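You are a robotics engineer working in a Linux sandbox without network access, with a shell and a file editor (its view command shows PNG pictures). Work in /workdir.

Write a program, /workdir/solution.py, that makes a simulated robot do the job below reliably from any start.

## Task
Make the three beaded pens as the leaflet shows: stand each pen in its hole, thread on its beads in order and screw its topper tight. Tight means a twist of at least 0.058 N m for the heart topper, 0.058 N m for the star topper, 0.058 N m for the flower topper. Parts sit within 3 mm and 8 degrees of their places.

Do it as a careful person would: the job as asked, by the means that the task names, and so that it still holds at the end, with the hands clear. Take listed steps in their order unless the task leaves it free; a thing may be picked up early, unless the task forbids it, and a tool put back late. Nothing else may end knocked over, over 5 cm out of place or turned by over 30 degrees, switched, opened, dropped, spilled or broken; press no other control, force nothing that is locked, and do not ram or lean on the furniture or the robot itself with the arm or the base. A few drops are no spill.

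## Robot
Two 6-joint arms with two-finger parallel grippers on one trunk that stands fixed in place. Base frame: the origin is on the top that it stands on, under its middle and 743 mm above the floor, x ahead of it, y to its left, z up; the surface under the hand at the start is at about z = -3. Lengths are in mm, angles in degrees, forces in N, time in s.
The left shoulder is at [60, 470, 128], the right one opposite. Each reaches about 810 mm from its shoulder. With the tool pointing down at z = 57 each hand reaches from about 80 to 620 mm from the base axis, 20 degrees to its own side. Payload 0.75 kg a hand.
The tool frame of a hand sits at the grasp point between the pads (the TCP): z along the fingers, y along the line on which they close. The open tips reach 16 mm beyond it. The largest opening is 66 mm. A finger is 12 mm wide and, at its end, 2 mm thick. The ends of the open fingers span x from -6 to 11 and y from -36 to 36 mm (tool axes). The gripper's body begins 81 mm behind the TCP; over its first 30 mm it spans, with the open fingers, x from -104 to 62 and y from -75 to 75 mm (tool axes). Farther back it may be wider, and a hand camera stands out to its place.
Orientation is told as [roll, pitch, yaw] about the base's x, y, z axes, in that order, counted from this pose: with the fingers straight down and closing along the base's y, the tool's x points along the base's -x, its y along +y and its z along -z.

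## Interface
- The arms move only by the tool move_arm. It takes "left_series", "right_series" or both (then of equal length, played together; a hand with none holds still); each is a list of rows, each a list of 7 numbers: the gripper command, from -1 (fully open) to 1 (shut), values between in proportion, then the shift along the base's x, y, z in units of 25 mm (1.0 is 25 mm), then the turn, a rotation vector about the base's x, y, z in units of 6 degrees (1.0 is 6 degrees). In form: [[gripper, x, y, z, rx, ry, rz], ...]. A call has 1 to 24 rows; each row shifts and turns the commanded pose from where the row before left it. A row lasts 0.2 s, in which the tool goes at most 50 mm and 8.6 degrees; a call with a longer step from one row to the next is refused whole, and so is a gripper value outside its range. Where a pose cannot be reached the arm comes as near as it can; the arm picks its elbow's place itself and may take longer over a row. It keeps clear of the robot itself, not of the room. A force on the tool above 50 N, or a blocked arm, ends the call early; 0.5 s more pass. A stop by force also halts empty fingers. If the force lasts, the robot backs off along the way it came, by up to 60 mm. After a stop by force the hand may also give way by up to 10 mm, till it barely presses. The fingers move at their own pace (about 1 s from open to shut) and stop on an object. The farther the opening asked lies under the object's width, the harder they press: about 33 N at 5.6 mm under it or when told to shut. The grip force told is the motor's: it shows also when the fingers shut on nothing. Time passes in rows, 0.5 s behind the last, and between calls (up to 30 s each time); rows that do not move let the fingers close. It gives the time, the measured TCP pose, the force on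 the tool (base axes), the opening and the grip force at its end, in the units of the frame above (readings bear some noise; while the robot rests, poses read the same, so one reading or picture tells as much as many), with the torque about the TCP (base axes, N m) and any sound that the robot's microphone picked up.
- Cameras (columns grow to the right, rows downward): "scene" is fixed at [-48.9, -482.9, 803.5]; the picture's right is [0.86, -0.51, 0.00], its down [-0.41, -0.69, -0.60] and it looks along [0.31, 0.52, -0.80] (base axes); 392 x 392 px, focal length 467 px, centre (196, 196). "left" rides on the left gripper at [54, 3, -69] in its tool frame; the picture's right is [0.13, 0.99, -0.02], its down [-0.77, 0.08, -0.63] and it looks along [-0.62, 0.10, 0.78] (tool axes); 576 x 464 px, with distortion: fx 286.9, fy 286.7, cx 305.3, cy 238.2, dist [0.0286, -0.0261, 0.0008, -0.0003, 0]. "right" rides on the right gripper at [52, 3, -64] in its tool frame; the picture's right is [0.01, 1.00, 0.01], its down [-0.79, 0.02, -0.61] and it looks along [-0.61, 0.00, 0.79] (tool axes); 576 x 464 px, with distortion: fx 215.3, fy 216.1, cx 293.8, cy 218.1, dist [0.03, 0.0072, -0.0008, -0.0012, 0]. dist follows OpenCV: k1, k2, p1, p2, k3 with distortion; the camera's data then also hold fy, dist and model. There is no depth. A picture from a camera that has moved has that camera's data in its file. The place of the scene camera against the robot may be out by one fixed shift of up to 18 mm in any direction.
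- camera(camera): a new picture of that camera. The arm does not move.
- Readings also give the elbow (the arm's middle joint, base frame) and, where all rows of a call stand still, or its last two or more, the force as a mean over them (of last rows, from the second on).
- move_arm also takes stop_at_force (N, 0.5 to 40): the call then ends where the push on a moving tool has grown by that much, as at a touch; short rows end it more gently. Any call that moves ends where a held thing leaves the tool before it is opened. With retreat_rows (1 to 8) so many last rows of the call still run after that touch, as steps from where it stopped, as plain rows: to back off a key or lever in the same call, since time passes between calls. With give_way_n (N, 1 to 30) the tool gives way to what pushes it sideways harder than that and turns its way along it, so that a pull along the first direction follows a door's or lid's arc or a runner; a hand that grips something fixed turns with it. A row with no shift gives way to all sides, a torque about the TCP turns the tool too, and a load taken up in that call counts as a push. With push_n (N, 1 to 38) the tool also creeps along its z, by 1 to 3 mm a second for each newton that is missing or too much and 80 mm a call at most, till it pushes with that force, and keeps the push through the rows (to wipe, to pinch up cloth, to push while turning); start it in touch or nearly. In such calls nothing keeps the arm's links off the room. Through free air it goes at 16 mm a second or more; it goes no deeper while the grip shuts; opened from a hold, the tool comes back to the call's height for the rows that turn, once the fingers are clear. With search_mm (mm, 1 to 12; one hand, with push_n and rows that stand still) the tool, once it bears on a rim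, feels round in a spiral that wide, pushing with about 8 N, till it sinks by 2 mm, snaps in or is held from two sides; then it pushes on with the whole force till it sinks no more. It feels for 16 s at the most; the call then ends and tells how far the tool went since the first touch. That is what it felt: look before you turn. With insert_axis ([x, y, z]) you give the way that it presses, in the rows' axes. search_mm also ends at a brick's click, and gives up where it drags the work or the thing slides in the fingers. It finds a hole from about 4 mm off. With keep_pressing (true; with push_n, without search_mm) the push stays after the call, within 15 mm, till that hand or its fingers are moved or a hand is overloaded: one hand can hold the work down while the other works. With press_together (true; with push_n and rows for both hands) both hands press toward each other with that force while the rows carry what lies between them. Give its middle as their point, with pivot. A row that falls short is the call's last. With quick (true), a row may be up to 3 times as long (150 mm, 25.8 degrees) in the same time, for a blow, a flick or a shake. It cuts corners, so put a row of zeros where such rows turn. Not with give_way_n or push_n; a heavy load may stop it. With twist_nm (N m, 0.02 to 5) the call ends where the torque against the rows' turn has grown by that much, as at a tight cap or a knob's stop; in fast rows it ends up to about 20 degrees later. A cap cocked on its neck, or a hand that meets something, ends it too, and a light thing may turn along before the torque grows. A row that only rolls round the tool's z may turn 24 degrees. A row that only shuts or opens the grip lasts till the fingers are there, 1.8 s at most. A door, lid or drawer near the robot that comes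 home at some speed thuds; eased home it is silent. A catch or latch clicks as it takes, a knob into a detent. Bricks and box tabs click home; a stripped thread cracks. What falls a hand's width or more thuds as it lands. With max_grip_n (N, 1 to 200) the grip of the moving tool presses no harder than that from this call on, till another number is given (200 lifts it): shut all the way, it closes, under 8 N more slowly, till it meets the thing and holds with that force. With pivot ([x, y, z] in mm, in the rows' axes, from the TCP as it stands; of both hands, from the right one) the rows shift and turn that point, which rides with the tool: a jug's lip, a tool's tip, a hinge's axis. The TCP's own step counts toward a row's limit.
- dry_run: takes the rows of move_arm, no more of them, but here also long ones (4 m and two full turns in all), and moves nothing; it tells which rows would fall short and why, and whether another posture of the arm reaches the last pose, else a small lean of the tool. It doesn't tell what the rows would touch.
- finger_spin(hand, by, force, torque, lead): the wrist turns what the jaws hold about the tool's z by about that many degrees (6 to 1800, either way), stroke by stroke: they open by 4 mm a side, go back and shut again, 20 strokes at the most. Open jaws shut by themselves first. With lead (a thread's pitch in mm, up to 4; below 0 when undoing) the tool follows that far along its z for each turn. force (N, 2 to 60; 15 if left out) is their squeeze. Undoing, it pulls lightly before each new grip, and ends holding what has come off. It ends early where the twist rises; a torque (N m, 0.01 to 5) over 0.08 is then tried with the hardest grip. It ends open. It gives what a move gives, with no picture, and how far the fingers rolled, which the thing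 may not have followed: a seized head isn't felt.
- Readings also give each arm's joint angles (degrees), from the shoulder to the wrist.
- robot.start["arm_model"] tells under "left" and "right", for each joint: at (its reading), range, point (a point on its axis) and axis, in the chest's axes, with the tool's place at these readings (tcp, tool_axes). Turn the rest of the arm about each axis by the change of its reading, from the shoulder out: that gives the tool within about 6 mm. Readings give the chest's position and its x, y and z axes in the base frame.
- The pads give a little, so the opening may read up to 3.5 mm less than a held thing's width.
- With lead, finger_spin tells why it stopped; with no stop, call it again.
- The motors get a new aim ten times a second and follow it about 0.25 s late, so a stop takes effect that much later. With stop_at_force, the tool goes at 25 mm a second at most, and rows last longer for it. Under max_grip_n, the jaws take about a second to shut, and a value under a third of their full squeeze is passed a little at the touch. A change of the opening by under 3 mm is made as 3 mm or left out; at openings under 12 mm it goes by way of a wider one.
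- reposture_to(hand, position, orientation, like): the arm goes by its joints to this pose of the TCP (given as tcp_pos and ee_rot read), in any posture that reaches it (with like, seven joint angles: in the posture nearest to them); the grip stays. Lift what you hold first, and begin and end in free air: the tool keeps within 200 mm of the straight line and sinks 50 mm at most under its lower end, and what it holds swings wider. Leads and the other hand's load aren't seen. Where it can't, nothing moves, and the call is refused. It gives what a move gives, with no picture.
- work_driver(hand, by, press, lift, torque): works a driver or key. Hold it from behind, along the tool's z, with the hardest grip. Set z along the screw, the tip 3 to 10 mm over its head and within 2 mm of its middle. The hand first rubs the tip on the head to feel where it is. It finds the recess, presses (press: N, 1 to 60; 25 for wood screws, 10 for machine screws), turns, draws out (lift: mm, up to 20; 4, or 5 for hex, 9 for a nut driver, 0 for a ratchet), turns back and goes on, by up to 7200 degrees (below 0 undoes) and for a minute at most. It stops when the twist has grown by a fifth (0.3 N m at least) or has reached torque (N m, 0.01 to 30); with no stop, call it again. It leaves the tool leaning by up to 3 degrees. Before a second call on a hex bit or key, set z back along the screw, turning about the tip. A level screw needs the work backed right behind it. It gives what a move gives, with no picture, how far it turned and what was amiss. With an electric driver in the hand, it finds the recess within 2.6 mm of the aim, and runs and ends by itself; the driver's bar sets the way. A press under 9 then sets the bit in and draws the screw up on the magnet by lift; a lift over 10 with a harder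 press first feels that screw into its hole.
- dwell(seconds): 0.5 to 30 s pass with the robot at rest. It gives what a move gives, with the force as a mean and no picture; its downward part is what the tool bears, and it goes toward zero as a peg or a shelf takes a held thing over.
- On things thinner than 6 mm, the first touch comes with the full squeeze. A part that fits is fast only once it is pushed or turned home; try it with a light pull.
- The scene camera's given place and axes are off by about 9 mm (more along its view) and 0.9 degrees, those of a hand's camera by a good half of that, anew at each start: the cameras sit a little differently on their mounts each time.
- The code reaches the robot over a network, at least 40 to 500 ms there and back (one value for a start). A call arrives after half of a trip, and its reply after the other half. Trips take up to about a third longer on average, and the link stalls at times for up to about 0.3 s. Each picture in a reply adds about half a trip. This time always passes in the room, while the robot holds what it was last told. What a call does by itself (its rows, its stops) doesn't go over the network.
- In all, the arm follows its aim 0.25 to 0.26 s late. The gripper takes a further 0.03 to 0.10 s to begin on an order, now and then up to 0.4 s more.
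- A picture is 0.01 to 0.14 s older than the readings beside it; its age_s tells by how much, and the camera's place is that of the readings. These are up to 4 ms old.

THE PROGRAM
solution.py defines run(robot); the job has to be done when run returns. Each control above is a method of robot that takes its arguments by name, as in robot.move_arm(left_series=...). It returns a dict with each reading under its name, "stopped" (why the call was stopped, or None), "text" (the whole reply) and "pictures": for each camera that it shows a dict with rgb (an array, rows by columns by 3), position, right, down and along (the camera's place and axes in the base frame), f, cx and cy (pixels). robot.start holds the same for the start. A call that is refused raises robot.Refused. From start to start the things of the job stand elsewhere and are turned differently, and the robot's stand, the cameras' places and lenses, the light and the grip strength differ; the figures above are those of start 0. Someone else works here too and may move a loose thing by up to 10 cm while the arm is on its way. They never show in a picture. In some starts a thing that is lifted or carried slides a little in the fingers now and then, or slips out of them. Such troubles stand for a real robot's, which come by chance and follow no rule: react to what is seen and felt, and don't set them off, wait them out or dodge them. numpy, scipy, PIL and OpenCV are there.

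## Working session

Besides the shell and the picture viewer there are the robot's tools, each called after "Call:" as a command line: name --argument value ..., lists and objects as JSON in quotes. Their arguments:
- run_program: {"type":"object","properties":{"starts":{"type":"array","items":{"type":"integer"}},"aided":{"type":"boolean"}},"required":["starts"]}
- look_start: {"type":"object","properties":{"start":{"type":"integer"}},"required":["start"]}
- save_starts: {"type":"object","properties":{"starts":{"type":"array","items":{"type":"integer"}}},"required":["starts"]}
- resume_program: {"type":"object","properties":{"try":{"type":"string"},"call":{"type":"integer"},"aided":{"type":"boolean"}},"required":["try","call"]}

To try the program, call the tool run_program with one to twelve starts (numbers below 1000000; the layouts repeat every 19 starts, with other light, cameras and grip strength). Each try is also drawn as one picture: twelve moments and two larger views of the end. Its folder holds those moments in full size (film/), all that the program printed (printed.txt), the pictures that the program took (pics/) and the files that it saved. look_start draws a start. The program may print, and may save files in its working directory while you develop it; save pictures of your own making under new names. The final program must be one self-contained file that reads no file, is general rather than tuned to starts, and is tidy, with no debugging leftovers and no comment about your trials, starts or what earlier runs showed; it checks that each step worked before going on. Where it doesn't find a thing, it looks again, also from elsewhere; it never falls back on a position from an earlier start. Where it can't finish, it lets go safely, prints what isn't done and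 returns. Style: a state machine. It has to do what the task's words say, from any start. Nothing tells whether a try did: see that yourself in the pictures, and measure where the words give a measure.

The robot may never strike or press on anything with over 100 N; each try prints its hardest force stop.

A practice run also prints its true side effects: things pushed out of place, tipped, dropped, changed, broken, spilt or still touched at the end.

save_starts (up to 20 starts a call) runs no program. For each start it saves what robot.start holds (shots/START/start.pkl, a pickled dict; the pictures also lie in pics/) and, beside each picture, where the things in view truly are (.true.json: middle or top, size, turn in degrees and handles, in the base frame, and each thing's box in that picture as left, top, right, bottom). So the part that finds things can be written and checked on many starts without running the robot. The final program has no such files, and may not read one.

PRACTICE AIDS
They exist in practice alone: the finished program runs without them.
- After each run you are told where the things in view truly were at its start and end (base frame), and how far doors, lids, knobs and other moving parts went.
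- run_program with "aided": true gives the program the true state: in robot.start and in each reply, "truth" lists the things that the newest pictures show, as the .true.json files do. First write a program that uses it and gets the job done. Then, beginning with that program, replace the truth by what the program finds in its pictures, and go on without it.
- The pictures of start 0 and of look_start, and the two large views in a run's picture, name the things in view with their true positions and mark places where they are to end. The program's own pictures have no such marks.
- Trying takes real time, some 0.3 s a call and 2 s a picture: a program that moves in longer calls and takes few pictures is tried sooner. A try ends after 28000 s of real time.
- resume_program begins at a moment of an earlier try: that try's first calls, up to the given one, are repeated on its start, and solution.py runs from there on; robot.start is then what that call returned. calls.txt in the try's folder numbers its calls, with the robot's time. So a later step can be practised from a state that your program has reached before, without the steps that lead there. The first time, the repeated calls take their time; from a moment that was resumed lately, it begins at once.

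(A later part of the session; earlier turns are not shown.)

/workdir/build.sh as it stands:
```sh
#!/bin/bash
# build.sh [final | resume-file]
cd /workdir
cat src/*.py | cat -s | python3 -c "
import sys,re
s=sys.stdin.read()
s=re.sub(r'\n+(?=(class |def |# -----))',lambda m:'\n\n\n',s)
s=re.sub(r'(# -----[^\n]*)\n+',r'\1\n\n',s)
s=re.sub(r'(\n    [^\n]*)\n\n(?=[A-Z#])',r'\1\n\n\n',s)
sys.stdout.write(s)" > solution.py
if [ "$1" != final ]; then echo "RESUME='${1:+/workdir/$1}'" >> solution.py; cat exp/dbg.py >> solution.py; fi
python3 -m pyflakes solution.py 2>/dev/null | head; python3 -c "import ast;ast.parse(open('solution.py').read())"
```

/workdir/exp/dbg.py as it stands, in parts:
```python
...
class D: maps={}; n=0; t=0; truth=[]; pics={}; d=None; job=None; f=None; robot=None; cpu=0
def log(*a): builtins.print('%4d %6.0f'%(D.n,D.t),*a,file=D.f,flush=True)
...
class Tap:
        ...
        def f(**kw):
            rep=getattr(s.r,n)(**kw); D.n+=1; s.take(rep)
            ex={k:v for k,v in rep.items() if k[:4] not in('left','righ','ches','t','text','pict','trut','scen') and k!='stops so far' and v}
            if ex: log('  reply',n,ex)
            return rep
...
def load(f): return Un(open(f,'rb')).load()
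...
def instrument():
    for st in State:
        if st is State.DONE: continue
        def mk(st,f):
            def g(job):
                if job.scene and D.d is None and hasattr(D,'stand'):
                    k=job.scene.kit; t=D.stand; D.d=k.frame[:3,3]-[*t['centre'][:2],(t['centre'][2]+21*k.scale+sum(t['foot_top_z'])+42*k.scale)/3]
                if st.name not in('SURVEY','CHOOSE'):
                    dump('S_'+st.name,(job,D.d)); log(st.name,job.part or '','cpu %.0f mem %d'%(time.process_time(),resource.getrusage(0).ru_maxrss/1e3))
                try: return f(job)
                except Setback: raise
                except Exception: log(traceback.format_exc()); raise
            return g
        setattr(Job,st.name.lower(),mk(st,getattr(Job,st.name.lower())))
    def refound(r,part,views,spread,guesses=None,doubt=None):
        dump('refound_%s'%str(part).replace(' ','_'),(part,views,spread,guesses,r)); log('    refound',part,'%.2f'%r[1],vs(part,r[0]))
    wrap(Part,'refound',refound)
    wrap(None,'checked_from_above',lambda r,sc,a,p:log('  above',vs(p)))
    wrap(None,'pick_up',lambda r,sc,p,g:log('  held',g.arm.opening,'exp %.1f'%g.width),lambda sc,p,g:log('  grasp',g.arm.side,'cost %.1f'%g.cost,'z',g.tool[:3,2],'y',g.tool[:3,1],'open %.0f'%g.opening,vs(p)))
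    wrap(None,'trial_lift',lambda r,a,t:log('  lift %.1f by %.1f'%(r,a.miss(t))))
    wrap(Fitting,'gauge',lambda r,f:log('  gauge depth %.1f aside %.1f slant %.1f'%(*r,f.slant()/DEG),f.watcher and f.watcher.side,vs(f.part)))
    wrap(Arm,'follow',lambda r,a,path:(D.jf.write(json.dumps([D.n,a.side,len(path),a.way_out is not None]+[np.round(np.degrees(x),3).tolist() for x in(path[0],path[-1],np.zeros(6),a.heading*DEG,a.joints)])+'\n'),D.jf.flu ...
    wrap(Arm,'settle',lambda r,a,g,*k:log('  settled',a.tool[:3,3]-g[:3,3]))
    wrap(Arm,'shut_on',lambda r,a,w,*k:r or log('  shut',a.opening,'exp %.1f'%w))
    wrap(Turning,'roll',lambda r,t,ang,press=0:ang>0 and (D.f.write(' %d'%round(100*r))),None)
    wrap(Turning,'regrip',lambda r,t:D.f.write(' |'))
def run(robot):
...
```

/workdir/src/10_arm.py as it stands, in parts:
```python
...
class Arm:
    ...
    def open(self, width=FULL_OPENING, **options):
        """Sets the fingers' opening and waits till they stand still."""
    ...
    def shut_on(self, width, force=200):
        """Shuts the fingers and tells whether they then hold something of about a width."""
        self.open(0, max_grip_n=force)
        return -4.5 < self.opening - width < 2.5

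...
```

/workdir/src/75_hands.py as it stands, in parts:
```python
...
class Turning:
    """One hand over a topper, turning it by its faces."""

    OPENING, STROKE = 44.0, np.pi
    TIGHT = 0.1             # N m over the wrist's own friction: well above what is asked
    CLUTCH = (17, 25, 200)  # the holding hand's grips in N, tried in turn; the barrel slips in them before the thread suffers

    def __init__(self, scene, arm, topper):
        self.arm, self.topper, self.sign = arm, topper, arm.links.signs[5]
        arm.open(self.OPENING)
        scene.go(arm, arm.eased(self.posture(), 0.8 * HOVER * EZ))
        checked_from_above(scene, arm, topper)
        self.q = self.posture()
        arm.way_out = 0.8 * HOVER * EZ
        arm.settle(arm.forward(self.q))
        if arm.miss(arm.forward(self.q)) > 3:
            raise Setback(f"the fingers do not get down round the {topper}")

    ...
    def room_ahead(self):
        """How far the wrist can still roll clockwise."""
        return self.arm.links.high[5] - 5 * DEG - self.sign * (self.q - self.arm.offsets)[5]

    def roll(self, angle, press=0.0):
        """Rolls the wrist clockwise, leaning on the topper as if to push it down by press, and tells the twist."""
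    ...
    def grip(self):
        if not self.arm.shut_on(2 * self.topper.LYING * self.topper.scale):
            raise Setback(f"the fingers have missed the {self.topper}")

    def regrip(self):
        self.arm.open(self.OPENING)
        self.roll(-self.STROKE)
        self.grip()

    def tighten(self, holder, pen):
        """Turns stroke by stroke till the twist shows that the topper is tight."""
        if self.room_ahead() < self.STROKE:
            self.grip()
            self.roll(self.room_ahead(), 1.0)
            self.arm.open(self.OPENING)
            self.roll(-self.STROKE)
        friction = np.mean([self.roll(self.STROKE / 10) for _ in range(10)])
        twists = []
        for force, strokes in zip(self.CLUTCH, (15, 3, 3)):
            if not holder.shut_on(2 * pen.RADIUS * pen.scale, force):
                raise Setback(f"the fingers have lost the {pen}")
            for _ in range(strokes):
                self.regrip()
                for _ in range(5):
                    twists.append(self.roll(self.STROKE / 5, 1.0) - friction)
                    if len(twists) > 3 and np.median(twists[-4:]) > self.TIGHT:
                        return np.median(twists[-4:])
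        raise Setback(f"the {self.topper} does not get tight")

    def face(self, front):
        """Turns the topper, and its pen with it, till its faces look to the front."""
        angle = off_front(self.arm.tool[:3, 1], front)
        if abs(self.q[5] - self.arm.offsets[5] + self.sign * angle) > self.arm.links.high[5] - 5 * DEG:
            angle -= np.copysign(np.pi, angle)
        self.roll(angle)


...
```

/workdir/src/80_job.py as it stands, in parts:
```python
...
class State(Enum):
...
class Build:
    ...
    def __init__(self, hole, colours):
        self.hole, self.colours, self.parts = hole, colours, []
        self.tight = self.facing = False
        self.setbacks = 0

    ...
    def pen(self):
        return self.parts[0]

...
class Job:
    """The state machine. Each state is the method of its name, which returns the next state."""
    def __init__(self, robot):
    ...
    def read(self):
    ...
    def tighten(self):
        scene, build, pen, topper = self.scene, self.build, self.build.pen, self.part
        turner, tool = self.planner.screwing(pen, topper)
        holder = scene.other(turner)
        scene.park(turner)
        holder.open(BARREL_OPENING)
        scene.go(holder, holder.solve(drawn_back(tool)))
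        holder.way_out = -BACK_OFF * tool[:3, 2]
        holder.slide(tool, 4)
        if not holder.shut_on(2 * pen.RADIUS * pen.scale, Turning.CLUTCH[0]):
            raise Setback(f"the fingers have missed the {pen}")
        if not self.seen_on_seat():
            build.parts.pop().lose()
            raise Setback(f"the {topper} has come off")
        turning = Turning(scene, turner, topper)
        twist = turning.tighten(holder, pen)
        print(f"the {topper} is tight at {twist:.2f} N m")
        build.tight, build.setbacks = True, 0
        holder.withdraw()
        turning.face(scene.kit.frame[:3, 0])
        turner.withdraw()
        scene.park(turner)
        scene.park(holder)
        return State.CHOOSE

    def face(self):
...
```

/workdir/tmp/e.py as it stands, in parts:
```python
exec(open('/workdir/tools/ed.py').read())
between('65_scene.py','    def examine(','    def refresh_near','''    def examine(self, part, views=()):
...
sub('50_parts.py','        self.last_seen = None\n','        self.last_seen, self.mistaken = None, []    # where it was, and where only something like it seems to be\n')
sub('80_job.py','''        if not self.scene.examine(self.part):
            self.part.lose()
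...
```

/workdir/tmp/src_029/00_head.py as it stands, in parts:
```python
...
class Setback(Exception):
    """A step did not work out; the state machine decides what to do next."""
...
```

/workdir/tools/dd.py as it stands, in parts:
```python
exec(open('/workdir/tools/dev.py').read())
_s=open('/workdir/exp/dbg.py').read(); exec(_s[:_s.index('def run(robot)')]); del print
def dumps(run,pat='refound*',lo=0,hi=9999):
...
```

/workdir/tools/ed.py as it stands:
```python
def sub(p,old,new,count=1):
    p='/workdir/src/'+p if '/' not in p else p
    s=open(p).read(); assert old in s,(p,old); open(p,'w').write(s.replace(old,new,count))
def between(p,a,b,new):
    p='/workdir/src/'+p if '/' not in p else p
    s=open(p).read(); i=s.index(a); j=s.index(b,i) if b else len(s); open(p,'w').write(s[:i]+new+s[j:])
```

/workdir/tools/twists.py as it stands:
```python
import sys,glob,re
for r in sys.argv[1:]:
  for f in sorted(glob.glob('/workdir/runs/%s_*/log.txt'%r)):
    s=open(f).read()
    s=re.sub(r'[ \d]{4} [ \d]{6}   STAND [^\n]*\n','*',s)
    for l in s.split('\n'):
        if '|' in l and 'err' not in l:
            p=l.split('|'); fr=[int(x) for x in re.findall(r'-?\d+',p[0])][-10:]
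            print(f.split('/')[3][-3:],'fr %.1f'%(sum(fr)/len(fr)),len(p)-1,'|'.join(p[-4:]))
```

```bash
cd /workdir && python3 - <<'EOF'
exec(open('tools/ed.py').read())
between('75_hands.py','    TIGHT = 0.1 ','    def __init__(self, scene, arm, topper)','''    # The holding hand's grips in N, tried in turn: the barrel slips in them before the thread suffers. With each goes
    # the twist in N m that counts as tight, well above what is asked since the wrist's friction grows under load.
    GRIPS, TIGHT = (17, 23, 200), (0.13, 0.13, 0.1)
    SEATED = 0.05   # a lasting twist above this shows that the barrel slips

''')
between('75_hands.py','    def tighten(self, holder, pen)','    def face(self, front)','''    def strokes(self):
        """Turns stroke by stroke, and yields at each step the twist beyond the wrist's own friction."""
        if self.room_ahead() < self.STROKE:
            self.grip()
            self.roll(self.room_ahead(), 1.0)
            self.wind_back()
        friction = np.mean([self.roll(self.STROKE / 10) for _ in range(10)])
        for _ in range(20):
            self.wind_back()
            self.grip()
            for _ in range(5):
                yield self.roll(self.STROKE / 5, 1.0) - friction

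    def tighten(self, holder, pen):
        """Turns till the twist shows that the topper is tight, and returns that twist."""
        steps = self.strokes()
        for force, tight in zip(self.GRIPS, self.TIGHT):
            if not holder.shut_on(2 * pen.RADIUS * pen.scale, force):
                raise Setback(f"the fingers have lost the {pen}")
            twists = [0.0] * 8
            for twist in steps:
                twists.append(twist)
                earlier, lately = np.median(twists[-8:-4]), np.median(twists[-4:])
                if lately > tight:
                    return lately
                if min(earlier, lately) > self.SEATED or holder.opening < pen.RADIUS:
                    break
        raise Setback(f"the {self.topper} does not get tight")

''')
sub('75_hands.py','''    def regrip(self):
        self.arm.open(self.OPENING)
        self.roll(-self.STROKE)
        self.grip()
''','''    def wind_back(self):
        self.arm.open(self.OPENING)
        self.roll(-self.STROKE)
''')
sub('80_job.py','Turning.CLUTCH[0]','Turning.GRIPS[0]')
sub('/workdir/exp/dbg.py',"'regrip'","'wind_back'")
sub('/workdir/exp/dbg.py',"""lambda r,a,w,*k:r or log('  shut',a.opening,'exp %.1f'%w))""","""lambda r,a,w,*k:(r or log('  shut',a.opening,'exp %.1f'%w),sys._getframe(2).f_code.co_name=='tighten' and k[0]>17 and D.f.write(' ^')))""")
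EOF
cat > exp/onet.py <<'EOF'
_ck=Job.tighten
def _t(job):
    r=_ck(job); return State.DONE
Job.tighten=_t
EOF
ls runs/050_start117/dump runs/051_start123/dump runs/050_start116/dump | grep TIGHTEN
./build.sh runs/050_start117/dump/$(ls runs/050_start117/dump | grep TIGHTEN | head -1)
```

```text
0617_S_TIGHTEN.pkl
0835_S_TIGHTEN.pkl
1014_S_TIGHTEN.pkl
0589_S_TIGHTEN.pkl
0734_S_TIGHTEN.pkl
0931_S_TIGHTEN.pkl
0624_S_TIGHTEN.pkl
0770_S_TIGHTEN.pkl
0934_S_TIGHTEN.pkl
```

```bash
cd /workdir && cat build.sh && wc -l src/*.py && ls runs | tail -20 && sed -n '/^class Turning/,$p' src/75_hands.py
```

```text
#!/bin/bash
# build.sh [final | resume-file]
cd /workdir
cat src/*.py | cat -s | python3 -c "
import sys,re
s=sys.stdin.read()
s=re.sub(r'\n+(?=(class |def |# -----))',lambda m:'\n\n\n',s)
s=re.sub(r'(# -----[^\n]*)\n+',r'\1\n\n',s)
s=re.sub(r'(\n    [^\n]*)\n\n(?=[A-Z#])',r'\1\n\n\n',s)
sys.stdout.write(s)" > solution.py
if [ "$1" != final ]; then echo "RESUME='${1:+/workdir/$1}'" >> solution.py; cat exp/dbg.py >> solution.py; fi
python3 -m pyflakes solution.py 2>/dev/null | head; python3 -c "import ast;ast.parse(open('solution.py').read())"
   139 src/00_head.py
    45 src/05_colours.py
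   328 src/10_arm.py
   248 src/20_camera.py
   151 src/30_fit.py
   126 src/40_kit.py
    67 src/45_leaflet.py
   566 src/50_parts.py
    91 src/55_chart.py
   145 src/60_room.py
   193 src/65_scene.py
   175 src/70_plan.py
   285 src/75_hands.py
   352 src/80_job.py
  2911 total
050_start110
050_start111
050_start112
050_start113
050_start114
050_start115
050_start116
050_start117
050_start118
050_start119
051_start112
051_start120
051_start121
051_start122
051_start123
051_start124
051_start125
051_start126
051_start127
051_start128
class Turning:
    """One hand over a topper, turning it by its faces."""

    OPENING, STROKE = 44.0, np.pi
    # The holding hand's grips in N, tried in turn: the barrel slips in them before the thread suffers. With each goes
    # the twist in N m that counts as tight, well above what is asked since the wrist's friction grows under load.
    GRIPS, TIGHT = (17, 23, 200), (0.13, 0.13, 0.1)
    SEATED = 0.05   # a lasting twist above this shows that the barrel slips

    def __init__(self, scene, arm, topper):
        self.arm, self.topper, self.sign = arm, topper, arm.links.signs[5]
        arm.open(self.OPENING)
        scene.go(arm, arm.eased(self.posture(), 0.8 * HOVER * EZ))
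        checked_from_above(scene, arm, topper)
        self.q = self.posture()
        arm.way_out = 0.8 * HOVER * EZ
        arm.settle(arm.forward(self.q))
        if arm.miss(arm.forward(self.q)) > 3:
            raise Setback(f"the fingers do not get down round the {topper}")

    def posture(self):
        q = Planner.over(self.arm, self.topper)
        if q is None:
            raise Setback(f"the {self.arm.side} arm cannot reach over the {self.topper}")
        return q

    def room_ahead(self):
        """How far the wrist can still roll clockwise."""
        return self.arm.links.high[5] - 5 * DEG - self.sign * (self.q - self.arm.offsets)[5]

    def roll(self, angle, press=0.0):
        """Rolls the wrist clockwise, leaning on the topper as if to push it down by press, and tells the twist."""
        arm = self.arm
        lean = np.nan_to_num(arm.solve(arm.forward(self.q) @ pose(place=press * EZ), 0) - self.q)
        shares = np.linspace(0, 1, int(abs(angle) / (8 * DEG)) + 2)
        arm.follow(self.q + lean + np.outer(shares, self.sign * angle * ROLL))
        self.q = self.q + self.sign * angle * ROLL
        return arm.twist

    def grip(self):
        if not self.arm.shut_on(2 * self.topper.LYING * self.topper.scale):
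            raise Setback(f"the fingers have missed the {self.topper}")

    def wind_back(self):
        self.arm.open(self.OPENING)
        self.roll(-self.STROKE)

    def strokes(self):
        """Turns stroke by stroke, and yields at each step the twist beyond the wrist's own friction."""
        if self.room_ahead() < self.STROKE:
            self.grip()
            self.roll(self.room_ahead(), 1.0)
            self.wind_back()
        friction = np.mean([self.roll(self.STROKE / 10) for _ in range(10)])
        for _ in range(20):
            self.wind_back()
            self.grip()
            for _ in range(5):
                yield self.roll(self.STROKE / 5, 1.0) - friction

    def tighten(self, holder, pen):
        """Turns till the twist shows that the topper is tight, and returns that twist."""
        steps = self.strokes()
        for force, tight in zip(self.GRIPS, self.TIGHT):
            if not holder.shut_on(2 * pen.RADIUS * pen.scale, force):
                raise Setback(f"the fingers have lost the {pen}")
            twists = [0.0] * 8
            for twist in steps:
                twists.append(twist)
                earlier, lately = np.median(twists[-8:-4]), np.median(twists[-4:])
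                if lately > tight:
                    return lately
                if min(earlier, lately) > self.SEATED or holder.opening < pen.RADIUS:
                    break
        raise Setback(f"the {self.topper} does not get tight")

    def face(self, front):
        """Turns the topper, and its pen with it, till its faces look to the front."""
        angle = off_front(self.arm.tool[:3, 1], front)
        if abs(self.q[5] - self.arm.offsets[5] + self.sign * angle) > self.arm.links.high[5] - 5 * DEG:
            angle -= np.copysign(np.pi, angle)
        self.roll(angle)


def off_front(normal, front):
    """The least clockwise turn, seen from above, that lays a face's normal along the line of front."""
    return (np.arctan2(np.cross(front, normal)[2], front @ normal) + np.pi / 2) % np.pi - np.pi / 2
```

```bash
cd /workdir && cat exp/dbg.py && cat exp/onet.py && tail -30 solution.py
```

```text
# ======================= development only
import json,resource,pickle,time,os,sys,traceback,builtins
np.set_printoptions(suppress=True,linewidth=200,precision=1)
G=globals()
class D: maps={}; n=0; t=0; truth=[]; pics={}; d=None; job=None; f=None; robot=None; cpu=0
def log(*a): builtins.print('%4d %6.0f'%(D.n,D.t),*a,file=D.f,flush=True)
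def print(*a):
    D.f.write("\n"*("tight" in a[0]))
    log('PRINT',*a)
    if 'done' in a[0]: builtins.print(a[0][:150])
class Tap:
    def __init__(s,r): s.r=r; s.start=r.start; s.Refused=r.Refused; s.take(r.start)
    def take(s,rep):
        D.t=rep.get('t',D.t)
        if rep.get('truth'): D.truth=rep['truth']
        for t in rep.get('truth') or []:
            if t['name']=='pen stand':
                D.stand=t; c=np.r_[t['centre'],t['yaw']]
                if norm(c-getattr(D,'sc',c))>1.9: log('  STAND',c-D.sc); D.sc=c
                D.sc=getattr(D,'sc',c)
        for h,p in (rep.get('pictures') or {}).items():
            p['rgb']=np.ascontiguousarray(p['rgb'],np.uint8); D.pics[hash(p['rgb'][::37,::41].tobytes())]=os.path.abspath('pics/%03d_%s.png'%(D.n,h))
    def __getattr__(s,n):
        def f(**kw):
            rep=getattr(s.r,n)(**kw); D.n+=1; s.take(rep)
            ex={k:v for k,v in rep.items() if k[:4] not in('left','righ','ches','t','text','pict','trut','scen') and k!='stops so far' and v}
            if ex: log('  reply',n,ex)
            return rep
        return f
class Pk(pickle.Pickler):
    def persistent_id(s,o):
        if isinstance(o,type) and G.get(o.__name__) is o and o.__module__==Job.__module__: return ('g',o.__name__)
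        if isinstance(o,Tap): return ('robot',0)
        if isinstance(o,cv2.SIFT): return ('sift',0)
        if isinstance(o,np.ndarray) and o.ndim==3 and o.dtype==np.uint8: return ('pic',D.pics.get(hash(o[::37,::41].tobytes())))
        if isinstance(o,np.ndarray) and o.shape==(464,576): return ('none',0)
        if isinstance(o,Calibration) and D.job.build: return ('none',0)
class Un(pickle.Unpickler):
    def persistent_load(s,p):
        k,v=p
        if k=='pic':
            if not v: return None
            r=os.path.dirname(os.path.dirname(v))
            if r not in D.maps:
                C=[int(l.split()[0]) for l in open(r+'/calls.txt') if 'camera' in l]; P=sorted((p for p in os.listdir(r+'/pics') if p.endswith('png') and int(p.split('_')[0])),key=lambda p:int(p.split('_')[0]))
                D.maps[r]=dict(zip(C[::-1],P[::-1]))
            im=cv2.imread(r+'/pics/'+D.maps[r].get(int(os.path.basename(v).split('_')[0]),'x'))
            if im is None: return None
            im=im[:,:,::-1].copy(); D.pics[hash(im[::37,::41].tobytes())]=v; return im
        return G[v] if k=='g' else D.robot if k=='robot' else None
def _ss(a,d):
    a.__dict__.update(d); a.palette=np.r_[a.palette,np.array(list(PAINTS.values()),np.float32)[len(a.palette):]]
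Arm.__setstate__=_ss; Scene.last_eyes=[]; Scene.shunned_eyes=[]
def dump(name,o):
    os.makedirs('dump',exist_ok=True)
    with open('dump/%04d_%s.pkl'%(D.n,name),'wb') as f: Pk(f).dump(o)
def load(f): return Un(open(f,'rb')).load()
def vs(part,frame=None):
    frame=part.frame if frame is None else frame
    if frame is None or isinstance(part,Hole): return ''
    c=part.at({'Pen':71.15,'Bead':0}.get(type(part).__name__,16.5 if part.colour=='red' else 17.9),frame)
    o='%s tilt %.0f'%(c,angle_between(frame[:3,2],EZ)/DEG)
    T=[t for t in D.truth if t['name']==str(part)]
    if T and D.d is not None:
        t=min(T,key=lambda t:norm(t['centre']+D.d-c)); o+=' | err %s tilt %s'%(c-t['centre']-D.d,t['tilt'])
    return o
def wrap(owner,name,after=None,before=None):
    f=G[name] if owner is None else getattr(owner,name)
    def g(*a,**k):
        if before: before(*a,**k)
        r=f(*a,**k)
        if after: after(r,*a,**k)
        return r
    G.__setitem__(name,g) if owner is None else setattr(owner,name,g)
def instrument():
    for st in State:
        if st is State.DONE: continue
        def mk(st,f):
            def g(job):
                if job.scene and D.d is None and hasattr(D,'stand'):
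                    k=job.scene.kit; t=D.stand; D.d=k.frame[:3,3]-[*t['centre'][:2],(t['centre'][2]+21*k.scale+sum(t['foot_top_z'])+42*k.scale)/3]
                if st.name not in('SURVEY','CHOOSE'):
                    dump('S_'+st.name,(job,D.d)); log(st.name,job.part or '','cpu %.0f mem %d'%(time.process_time(),resource.getrusage(0).ru_maxrss/1e3))
                try: return f(job)
                except Setback: raise
                except Exception: log(traceback.format_exc()); raise
            return g
        setattr(Job,st.name.lower(),mk(st,getattr(Job,st.name.lower())))
    def refound(r,part,views,spread,guesses=None,doubt=None):
        dump('refound_%s'%str(part).replace(' ','_'),(part,views,spread,guesses,r)); log('    refound',part,'%.2f'%r[1],vs(part,r[0]))
    wrap(Part,'refound',refound)
    wrap(None,'checked_from_above',lambda r,sc,a,p:log('  above',vs(p)))
    wrap(None,'pick_up',lambda r,sc,p,g:log('  held',g.arm.opening,'exp %.1f'%g.width),lambda sc,p,g:log('  grasp',g.arm.side,'cost %.1f'%g.cost,'z',g.tool[:3,2],'y',g.tool[:3,1],'open %.0f'%g.opening,vs(p)))
    wrap(None,'trial_lift',lambda r,a,t:log('  lift %.1f by %.1f'%(r,a.miss(t))))
    wrap(Fitting,'gauge',lambda r,f:log('  gauge depth %.1f aside %.1f slant %.1f'%(*r,f.slant()/DEG),f.watcher and f.watcher.side,vs(f.part)))
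    wrap(Arm,'follow',lambda r,a,path:(D.jf.write(json.dumps([D.n,a.side,len(path),a.way_out is not None]+[np.round(np.degrees(x),3).tolist() for x in(path[0],path[-1],np.zeros(6),a.heading*DEG,a.joints)])+'\n'),D.jf.flush()))
    wrap(Arm,'settle',lambda r,a,g,*k:log('  settled',a.tool[:3,3]-g[:3,3]))
    wrap(Arm,'shut_on',lambda r,a,w,*k:(r or log('  shut',a.opening,'exp %.1f'%w),sys._getframe(2).f_code.co_name=='tighten' and k[0]>17 and D.f.write(' ^')))
    wrap(Turning,'roll',lambda r,t,ang,press=0:ang>0 and (D.f.write(' %d'%round(100*r))),None)
    wrap(Turning,'wind_back',lambda r,t:D.f.write(' |'))
def run(robot):
    D.f=open('log.txt','w'); D.jf=open('joints.txt','w'); instrument()
    if RESUME:
        D.n=int(os.path.basename(RESUME)[:4]); D.robot=Tap(robot); D.job,D.d=load(RESUME)
        if 'left_tcp_pos' in robot.start: D.job.body.reading=robot.start
        D.job.run(State[RESUME.split('_S_')[1][:-4]])
    else:
        D.robot=Tap(robot); D.job=Job(D.robot); D.job.run()
def _scs(s,d):
    s.__dict__.update(d)
    if 'pins' not in d: s.pins=s.balls.pop(2)
Scene.__setstate__=_scs
_ck=Job.tighten
def _t(job):
    r=_ck(job); return State.DONE
Job.tighten=_t
                    dump('S_'+st.name,(job,D.d)); log(st.name,job.part or '','cpu %.0f mem %d'%(time.process_time(),resource.getrusage(0).ru_maxrss/1e3))
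                try: return f(job)
                except Setback: raise
                except Exception: log(traceback.format_exc()); raise
            return g
        setattr(Job,st.name.lower(),mk(st,getattr(Job,st.name.lower())))
    def refound(r,part,views,spread,guesses=None,doubt=None):
        dump('refound_%s'%str(part).replace(' ','_'),(part,views,spread,guesses,r)); log('    refound',part,'%.2f'%r[1],vs(part,r[0]))
    wrap(Part,'refound',refound)
    wrap(None,'checked_from_above',lambda r,sc,a,p:log('  above',vs(p)))
    wrap(None,'pick_up',lambda r,sc,p,g:log('  held',g.arm.opening,'exp %.1f'%g.width),lambda sc,p,g:log('  grasp',g.arm.side,'cost %.1f'%g.cost,'z',g.tool[:3,2],'y',g.tool[:3,1],'open %.0f'%g.opening,vs(p)))
    wrap(None,'trial_lift',lambda r,a,t:log('  lift %.1f by %.1f'%(r,a.miss(t))))
    wrap(Fitting,'gauge',lambda r,f:log('  gauge depth %.1f aside %.1f slant %.1f'%(*r,f.slant()/DEG),f.watcher and f.watcher.side,vs(f.part)))
    wrap(Arm,'follow',lambda r,a,path:(D.jf.write(json.dumps([D.n,a.side,len(path),a.way_out is not None]+[np.round(np.degrees(x),3).tolist() for x in(path[0],path[-1],np.zeros(6),a.heading*DEG,a.joints)])+'\n'),D.jf.flush()))
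    wrap(Arm,'settle',lambda r,a,g,*k:log('  settled',a.tool[:3,3]-g[:3,3]))
    wrap(Arm,'shut_on',lambda r,a,w,*k:(r or log('  shut',a.opening,'exp %.1f'%w),sys._getframe(2).f_code.co_name=='tighten' and k[0]>17 and D.f.write(' ^')))
    wrap(Turning,'roll',lambda r,t,ang,press=0:ang>0 and (D.f.write(' %d'%round(100*r))),None)
    wrap(Turning,'wind_back',lambda r,t:D.f.write(' |'))
def run(robot):
    D.f=open('log.txt','w'); D.jf=open('joints.txt','w'); instrument()
    if RESUME:
        D.n=int(os.path.basename(RESUME)[:4]); D.robot=Tap(robot); D.job,D.d=load(RESUME)
        if 'left_tcp_pos' in robot.start: D.job.body.reading=robot.start
        D.job.run(State[RESUME.split('_S_')[1][:-4]])
    else:
        D.robot=Tap(robot); D.job=Job(D.robot); D.job.run()
def _scs(s,d):
    s.__dict__.update(d)
    if 'pins' not in d: s.pins=s.balls.pop(2)
Scene.__setstate__=_scs
```

Call:
resume_program --try "050_start117" --call 589 --aided true

```text
start 117: the program ran to its end; ended at 1990 s after 412 calls; force stops 0; side effects: none; picture: runs/052_start117/film.png
truly, at the start (base frame, mm): pink pen middle [269.0, 217.0, 22.0], turned -86.0 degrees; white bead middle [259.0, -255.0, 17.0], turned -111.0 degrees; red bead middle [441.0, -259.0, 17.0], turned -27.0 degrees; pink bead middle [301.0, -287.0, 17.0], turned -136.0 degrees; purple pen middle [273.0, 162.0, 22.0], turned -86.0 degrees; blue bead middle [177.0, -173.0, 4.0], turned 34.0 degrees; white bead middle [419.0, -172.0, 17.0], turned -22.0 degrees; purple bead middle [228.0, -31.0, 17.0], turned -77.0 degrees; teal pen middle [265.0, 272.0, 22.0], turned -86.0 degrees; yellow bead middle [440.0, -25.0, 4.0], turned 53.0 degrees; teal bead middle [180.0, -249.0, 4.0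], turned -86.0 degrees; white bead middle [233.0, -108.0, 17.0], turned -60.0 degrees; heart topper middle [103.0, -80.0, 1.0], turned -142.0 degrees; star topper middle [226.0, 111.0, 14.0], turned -158.0 degrees; flower topper middle [189.0, -36.0, 7.0], turned 164.0 degrees; pen stand middle [313.0, 6.0, 29.0], turned -86.0 degrees
truly, at the end (base frame, mm): pink pen middle [298.0, 76.0, 88.0], turned -10.0 degrees; white bead middle [312.0, -66.0, 146.0], turned -30.0 degrees; red bead middle [300.0, 77.0, 127.0], turned -44.0 degrees; pink bead middle [300.0, 77.0, 146.0], turned -7.0 degrees; purple pen middle [303.0, 4.0, 88.0], turned -37.0 degrees; blue bead middle [303.0, 3.0, 108.0], turned 99.0 degrees; white bead middle [304.0, 3.0, 127.0], turned 46.0 degrees; purple bead middle [305.0, 2.0, 146.0], turned 15.0 degrees; teal pen middle [310.0, -66.0, 88.0], turned -64.0 degrees; yellow bead middle [311.0, -66.0, 108.0], turned -137.0 degrees; teal bead middle [311.0, -66.0, 127.0], turned 44.0 degrees; white bead middle [299.0, 77.0, 108.0], turned -154.0 degrees; heart topper middle [301.0, 77.0, 172.0], turned 94.0 degrees; star topper middle [305.0, 1.0, 174.0], turned -85.0 degrees; flower topper middle [313.0, -67.0, 174.0], turned -83.0 degrees; teal t-shirt middle [354.0, 520.0, 30.0], its own corners (two of the hem, then the upper outer ends) [[274.0, 519.0, -3.0], [348.0, 543.0, -4.0], [378.0, 423.0, -4.0], [289.0, 589.0, -2.0]], the middle of its top edge [450.0, 474.0, -3.0], 17% lying open
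all three pens are done
```

```bash
cd /workdir && python3 tools/twists.py 052; grep -a "STAND\|PRINT" runs/052_start117/log.txt | cut -c1-200 | tail -30; grep -n -i "tight\|topper" runs/052_start117/printed.txt | head; ls runs/052_start117
```

```text
117 fr 2.6 8  3 3 7 3 0 | 6 7 2 11 9 | 16 3* -2 14 ^ 19 |* 17 16
117 fr 3.0 7  5 5 -1 9 11 | 3 4 5 8 8 | 1 1 4 8 10 | 1 18 11 19 14
117 fr 5.3 8  -1 2 2 4 4 | 5 4 5 8 14 | 11 13* 10* 11 19 |* 13 ^ 11* 17 23 27
 2 4 2 5 3 5 0 2 3 0 | 5 1 6 6 3 | 3 2 2 8 2 | 5 4 5 8 7 | 6 5 8 4 7 | 3 3 7 3 0 | 6 7 2 11 9 | 16 3 677   1301   STAND [-2.  0.  0.  0.]
 -2 14 ^ 19 | 685   1317   STAND [-2.  1.  0. -1.]
 686   1319 PRINT the flower topper is tight at 0.14 N m
 824   1610 PRINT the star topper is tight at 0.13 N m
 5 5 7 6 6 4 6 8 3 3 | 4 4 3 2 4 | 3 3 1 6 1 | 6 6 6 6 5 | 7 6 8 2 2 | -1 2 2 4 4 | 5 4 5 8 14 | 11 13 965   1909   STAND [-2.  0.  0.  0.]
 10 966   1911   STAND [-2. -1.  0.  1.]
 11 19 | 972   1923   STAND [-2. -1.  0.  1.]
 13 ^ 11 975   1928   STAND [-2.  0.  0.  1.]
 977   1931 PRINT the heart topper is tight at 0.15 N m
 980   1939   STAND [ 2.  0.  0. -1.]
1001   1990 PRINT all three pens are done
calls.txt
dump
film
film.png
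joints.txt
log.txt
pics
printed.txt
solution.py
```

```bash
cd /workdir && cat src/80_job.py
```

```text
# --------------------------------------------------------------------------- the job

# Where the left hand looks round from: x, y, z and heading, pitch and lean in degrees. The right hand mirrors it.
LOOKOUTS = np.array([
    (250, 350, 250, 0, -10, 0), (390, 330, 280, 0, -3, 0), (400, 170, 285, 0, -5, -15), (370, 30, 265, 0, -3, -30),
    (290, 40, 200, 0, 15, -20), (290, 70, 200, -20, 50, 0), (260, 150, 200, -40, 20, 0), (200, 60, 210, 0, -15, -10),
    (150, 220, 210, 10, -18, 0), (250, 200, 130, -50, 0, 0), (310, 200, 150, -90, 10, 0), (300, 100, 150, -70, 35, 0),
    (330, 50, 140, -5, 30, -10), (290, 100, 150, 25, 10, -15), (280, 250, 170, -30, 30, 20)], float)


class State(Enum):
    SURVEY = auto()         # calibrate the arms, find the stand and the leaflet
    READ = auto()           # read the colours off the leaflet
    INVENTORY = auto()      # find the parts
    CHOOSE = auto()         # pick the next step
    LOCATE = auto()         # look closely at the part
    SEEK = auto()           # search for a part that is not where it was
    TAKE = auto()
    SET_DOWN = auto()       # lay the part where it can be taken better
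    FIT = auto()
    CHECK = auto()          # see that the part sits in its place
    TIGHTEN = auto()
    FACE = auto()           # see that the topper looks to the front
    RECOVER = auto()        # get the hands clear after a setback
    REVIEW = auto()         # find the stand anew
    FINISH = auto()
    DONE = auto()


class Build:
    """One pen in the making."""

    KINDS = (Pen, Bead, Bead, Bead, Topper)
    PATIENCE = 20       # setbacks in one step after which the pen is left as it is

    def __init__(self, hole, colours):
        self.hole, self.colours, self.parts = hole, colours, []
        self.tight = self.facing = False
        self.setbacks = 0

    @property
    def pen(self):
        return self.parts[0]

    @property
    def seat(self):
        return self.pen if self.parts else self.hole

    @property
    def complete(self):
        return len(self.parts) == len(self.KINDS)

    def needs(self, part):
        level = len(self.parts)
        return not part.fitted_in and isinstance(part, self.KINDS[level]) and part.colour == self.colours[level]

    def add(self, part):
        part.fitted_in = self.seat
        self.parts.append(part)
        self.pen.beads = self.parts[1:4]
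        self.pen.put(self.pen.frame)

    def left_to_do(self):
        names = [str(kind(colour, 1.0)) for kind, colour in zip(self.KINDS, self.colours)]
        return ([f"fit the {name}" for name in names[len(self.parts):]] + [f"tighten the {names[-1]}"] * (not self.tight)
                + [f"turn the {names[-1]} to the front"] * (not self.facing))


class Job:
    """The state machine. Each state is the method of its name, which returns the next state."""

    def __init__(self, robot):
        self.body = Body(robot)
        self.arms = self.body.arms
        self.calibration = Calibration(self.arms)
        self.scene = self.planner = None
        self.builds, self.build, self.part = [], None, None
        self.tried_tools, self.taken_with = [], None    # the tool's poses in failed grasps and in the last good one
        self.detours = self.surveys = 0
        self.unchecked = self.stand_in_doubt = False

    def run(self, state=State.SURVEY):
        while state is not State.DONE:
            try:
                state = getattr(self, state.name.lower())()
            except (Setback, ValueError, cv2.error) as setback:
                print(f"{state.name.lower()}: {setback}")
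                self.stand_in_doubt = isinstance(setback, SeatLost) and state is not State.REVIEW
                state = self.after_setback()

    def after_setback(self):
        if not self.build:
            return State.SURVEY if self.surveys < 3 else State.FINISH
        self.build.setbacks += 1
        self.scene.shun_last_views()
        return State.RECOVER if self.build.setbacks < Build.PATIENCE + 6 else State.FINISH

    @property
    def carrier(self):
        return next((arm for arm in self.arms if arm.load), None)

    def survey(self):
        elsewhere = self.surveys * np.array([-20, 25, 25, 0, 8, 0])
        self.surveys += 1
        for arm in self.arms:
            arm.set_aim(arm.rest)
        for arm in self.arms:
            for lookout in (LOOKOUTS + elsewhere) * np.resize([1, arm.outward], 6):
                q = arm.solve(pose(tool_axes(*lookout[3:] * DEG), lookout[:3]))
                if np.isfinite(q).all():
                    arm.move([q])
                    self.calibration.add(arm.look())
            arm.move([arm.rest])
        self.calibration.solve()
        views = self.calibration.views
        kit = Kit(views)
        levelling = kit.level()
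        for arm in self.arms:
            arm.base = levelling @ arm.base
        for view in views:
            view.locate()
            view.hiding = Room(boxes=[kit.stand_box(-1.5)])
        for arm in self.arms:
            kit.tune_colours(arm, views)
        self.scene = Scene(self.arms, kit, Leaflet(apply(levelling, self.calibration.points), kit), clutter(kit, views))
        self.planner = Planner(self.scene)
        return State.READ

    def read(self):
        scene, leaflet = self.scene, self.scene.leaflet
        recipe = leaflet.read(self.calibration.views)
        if not recipe:
            points = apply(leaflet.frame, np.c_[leaflet.FINISHED[:, 2], np.full(3, 15)])
            closer = scene.two_views(points, wish=lambda toward: 5 * angle_between(toward, leaflet.frame[:3, 2]))
            recipe = leaflet.read(self.calibration.views + closer, 24 * DEG)
        if not recipe:
            raise Setback("the leaflet's colours are not clear")
        self.builds = [Build(Hole(scene.kit, index), colours) for index, colours in enumerate(recipe)]
        return State.INVENTORY

    def inventory(self):
        scene, kit = self.scene, self.scene.kit
        chart = Chart(kit, self.calibration.views)
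        for kind, colours in ((Pen, PEN_COLOURS), (Bead, BEAD_COLOURS), (Topper, TOPPER_COLOURS)):
            for part in [kind(colour, kit.scale) for colour in colours]:
                part.frame, part.last_seen = scene.find(part, chart), kit.frame[:3, 3]
                scene.parts.append(part)
                if kind is Pen and part.frame is not None and part.middle[2] > kit.board + 10:
                    scene.balls.append(part.cradle_balls())
        return State.CHOOSE

    def choose(self):
        """Takes the leaflet's steps in their order, each for all three pens; a loose topper is tightened at once."""
        builds = [build for build in self.builds[::-1] if build.left_to_do() and build.setbacks < Build.PATIENCE]
        if not builds:
            return State.FINISH
        self.unchecked = False
        build = self.build = min(builds, key=lambda build: (build.tight or not build.complete, len(build.parts)))
        if build.complete:
            self.part = build.parts[-1]
            return State.FACE if build.tight else State.TIGHTEN
        spares = sorted(filter(build.needs, self.scene.parts),
                        key=lambda part: np.inf if part.frame is None else norm(part.middle - build.hole.middle))
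        self.part = spares[build.setbacks // 5 % len(spares)]
        return State.SEEK if self.part.frame is None else State.LOCATE

    def locate(self):
        part = self.part
        if len(self.tried_tools) > 3:
            part.mistaken.append(part.middle)
        if len(self.tried_tools) > 3 or not self.scene.examine(part):
            part.lose()
            self.tried_tools = []
            raise Setback(f"the {part} has to be looked for anew")
        return State.TAKE

    def seek(self):
        scene, part = self.scene, self.part
        chart = Chart(scene.kit)
        for point in part.mistaken:
            chart.rule_out(point)
        spot = np.append(part.last_seen[:2], scene.kit.floor(part.last_seen))
        while spot is not None and len(chart.views) < 40:
            arm = scene.turn_to(self.arms, spot[None] + 10 * EZ, rising(65), (260, 210, 320))
            if arm:
                chart.add(scene.look(arm))
                glimpse = scene.find(part, chart, part.STAYED)
                if glimpse is not None:
                    point = part.at(part.MIDDLE, glimpse)
                    views = scene.two_views(point[None])
                    part.frame = scene.find(part, Chart(scene.kit, views), part.POSSIBLE)
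                    if part.frame is not None and scene.examine(part, views):
                        return State.TAKE
                    part.frame = None
                    chart.rule_out(point)
            spot = chart.blank(part.last_seen, scene.room())
        self.build.setbacks += 4
        self.unchecked, part.mistaken = True, []
        raise Setback(f"the {part} is nowhere to be seen")

    def take(self):
        part, seat, planner = self.part, self.build.seat, self.planner
        grasp, cost = planner.direct(part, seat, self.tried_tools)
        then = State.FIT
        if cost > 6 + 3 * (self.detours + len(self.tried_tools)):
            other = planner.detour(part, seat, [planner.grasps(arm, part, self.tried_tools) for arm in self.arms])[0]
            grasp, then = (other, State.SET_DOWN) if other else (grasp, then)
        if not grasp:
            raise Setback(f"no hand can get at the {part}")
        self.tried_tools.append(grasp.tool)
        as_planned = pick_up(self.scene, part, grasp)
        self.tried_tools, self.taken_with = [], grasp.tool
        return then if as_planned else State.SET_DOWN

    def set_down(self):
        scene, arm, part = self.scene, self.carrier, self.part
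        self.detours += 1
        self.build.setbacks += 1
        scene.park(scene.other(arm))
        part.frame = self.taken_with @ arm.hold
        frame = self.planner.detour(part, self.build.seat, [[present_grasp(arm)]])[1]
        put_down(scene, arm, part.frame if frame is None else frame)
        return State.CHOOSE

    def fit(self):
        arm, seat = self.carrier, self.build.seat
        tool = self.planner.placing(self.part, seat, [present_grasp(arm)])[1]
        if tool is None:
            return State.SET_DOWN
        Fitting(self.scene, arm, seat).run(tool)
        self.unchecked, arm.load, arm.way_out = True, None, -BACK_OFF * arm.tool[:3, 2]
        arm.withdraw()
        return State.CHECK

    def seen_on_seat(self):
        """Looks at the pen in the making, in doubt also from a third side. Tells whether the part at hand is on it."""
        scene, part = self.scene, self.part
        part.frame = part.seated(self.build.seat)[0]
        points = part.middle + np.outer([-20, 0, 20], EZ)
        options = {"wish": rising(28), "without": [part, *self.build.parts]}
        views = scene.two_views(points, **options)
        return self.shown_on_seat(views) or self.shown_on_seat([views[1], scene.new_view(points, views, **options)])

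    def shown_on_seat(self, views):
        """Refits the stand, the pen in the making and the part at hand to some views."""
        scene, build, part, seat = self.scene, self.build, self.part, self.build.seat
        for thing, own in ((build.hole, []), (seat, build.parts[:4]))[:1 + bool(build.parts)]:
            thing.track([view.amended(balls=scene.part_balls(own)) for view in views])
        views = [view.amended(balls=scene.part_balls([part, seat])) for view in views]
        frame, score = part.refound(views, part.SPREAD / 2, part.seated(seat))
        if score < part.POSSIBLE or norm(across(part.at(part.MIDDLE, frame) - seat.at(seat.MOUTH), seat.axis)) > 6:
            return False
        part.frame = frame
        return True

    def check(self):
        build, part = self.build, self.part
        if not self.seen_on_seat():
            part.lose()
            self.unchecked = False
            raise Setback(f"the {part} is not in its place")
        build.add(part)
        if not build.complete:
            build.setbacks = 0
        self.detours, self.scene.shunned_eyes = 0, []
        return State.CHOOSE

    def tighten(self):
        scene, build, pen, topper = self.scene, self.build, self.build.pen, self.part
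        turner, tool = self.planner.screwing(pen, topper)
        holder = scene.other(turner)
        scene.park(turner)
        holder.open(BARREL_OPENING)
        scene.go(holder, holder.solve(drawn_back(tool)))
        holder.way_out = -BACK_OFF * tool[:3, 2]
        holder.slide(tool, 4)
        if not holder.shut_on(2 * pen.RADIUS * pen.scale, Turning.GRIPS[0]):
            raise Setback(f"the fingers have missed the {pen}")
        if not self.seen_on_seat():
            build.parts.pop().lose()
            raise Setback(f"the {topper} has come off")
        turning = Turning(scene, turner, topper)
        twist = turning.tighten(holder, pen)
        print(f"the {topper} is tight at {twist:.2f} N m")
        build.tight, build.setbacks = True, 0
        holder.withdraw()
        turning.face(scene.kit.frame[:3, 0])
        turner.withdraw()
        scene.park(turner)
        scene.park(holder)
        return State.CHOOSE

    def face(self):
        scene, build, topper = self.scene, self.build, self.part
        if not self.seen_on_seat():
            raise Setback(f"the {topper} is not in its place")
        build.facing = abs(off_front(topper.frame[:3, 1], scene.kit.frame[:3, 0])) < 4 * DEG
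        if not build.facing:
            build.setbacks += 3
            for arm in self.planner.turners(topper)[:1]:
                scene.park(scene.other(arm))
                turning = Turning(scene, arm, topper)
                turning.grip()
                turning.face(scene.kit.frame[:3, 0])
                arm.withdraw()
        return State.CHOOSE

    def recover(self):
        arm, build, part = self.carrier, self.build, self.part
        if arm and not arm.has_load():
            arm.load, part.frame = None, arm.tool @ arm.hold
            part.lose()
            self.unchecked = norm(across(part.last_seen - build.hole.middle, EZ)) < 20
        for arm in sorted(self.arms, key=lambda arm: -arm.tool[2, 3]):
            arm.withdraw()
        if self.stand_in_doubt:
            return State.REVIEW
        if self.carrier:
            return State.FIT if build.setbacks % 3 and build.setbacks < Build.PATIENCE else State.SET_DOWN
        return State.CHECK if self.unchecked and build.setbacks < Build.PATIENCE else State.CHOOSE

    def review(self):
        scene, stand = self.scene, self.builds[1].hole
        fitted, before = [part for build in self.builds for part in build.parts], stand.frame
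        if self.carrier:
            scene.park(self.carrier)
        views = scene.two_views(stand.middle + 100 * ring(6), wish=rising(60), distances=(290, 250, 340), without=fitted)
        stand.track(views, stand.carried_off(views))
        for part in fitted:
            part.frame = stand.frame @ inverse(before) @ part.frame
        self.stand_in_doubt = False
        return State.RECOVER

    def put_back(self, arm):
        if arm.load:
            put_down(self.scene, arm, self.taken_with @ arm.hold)

    def finish(self):
        steps = [Arm.withdraw, self.put_back, Arm.let_go, self.scene.park] if self.scene else []
        for step, arm in itertools.product(steps, self.arms):
            try:
                step(arm)
            except Setback as setback:
                print(f"finish: {setback}")
        left = [task for build in self.builds for task in build.left_to_do()] if self.builds else ["all three pens"]
        print(f"not done: {', '.join(left)}" if left else "all three pens are done")
        return State.DONE


def run(robot):
    Job(robot).run()
```

```bash
cd /workdir && ls runs/051_start123/dump | grep TIGHTEN; ls runs/050_start116/dump | grep TIGHTEN; ./build.sh runs/051_start123/dump/0624_S_TIGHTEN.pkl; tail -c 300 solution.py; grep -n "^RESUME" solution.py
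```

```text
0624_S_TIGHTEN.pkl
0770_S_TIGHTEN.pkl
0934_S_TIGHTEN.pkl
0617_S_TIGHTEN.pkl
0835_S_TIGHTEN.pkl
1014_S_TIGHTEN.pkl
 if 'left_tcp_pos' in robot.start: D.job.body.reading=robot.start
        D.job.run(State[RESUME.split('_S_')[1][:-4]])
    else:
        D.robot=Tap(robot); D.job=Job(D.robot); D.job.run()
def _scs(s,d):
    s.__dict__.update(d)
    if 'pins' not in d: s.pins=s.balls.pop(2)
Scene.__setstate__=_scs
2915:RESUME='/workdir/runs/051_start123/dump/0624_S_TIGHTEN.pkl'
```

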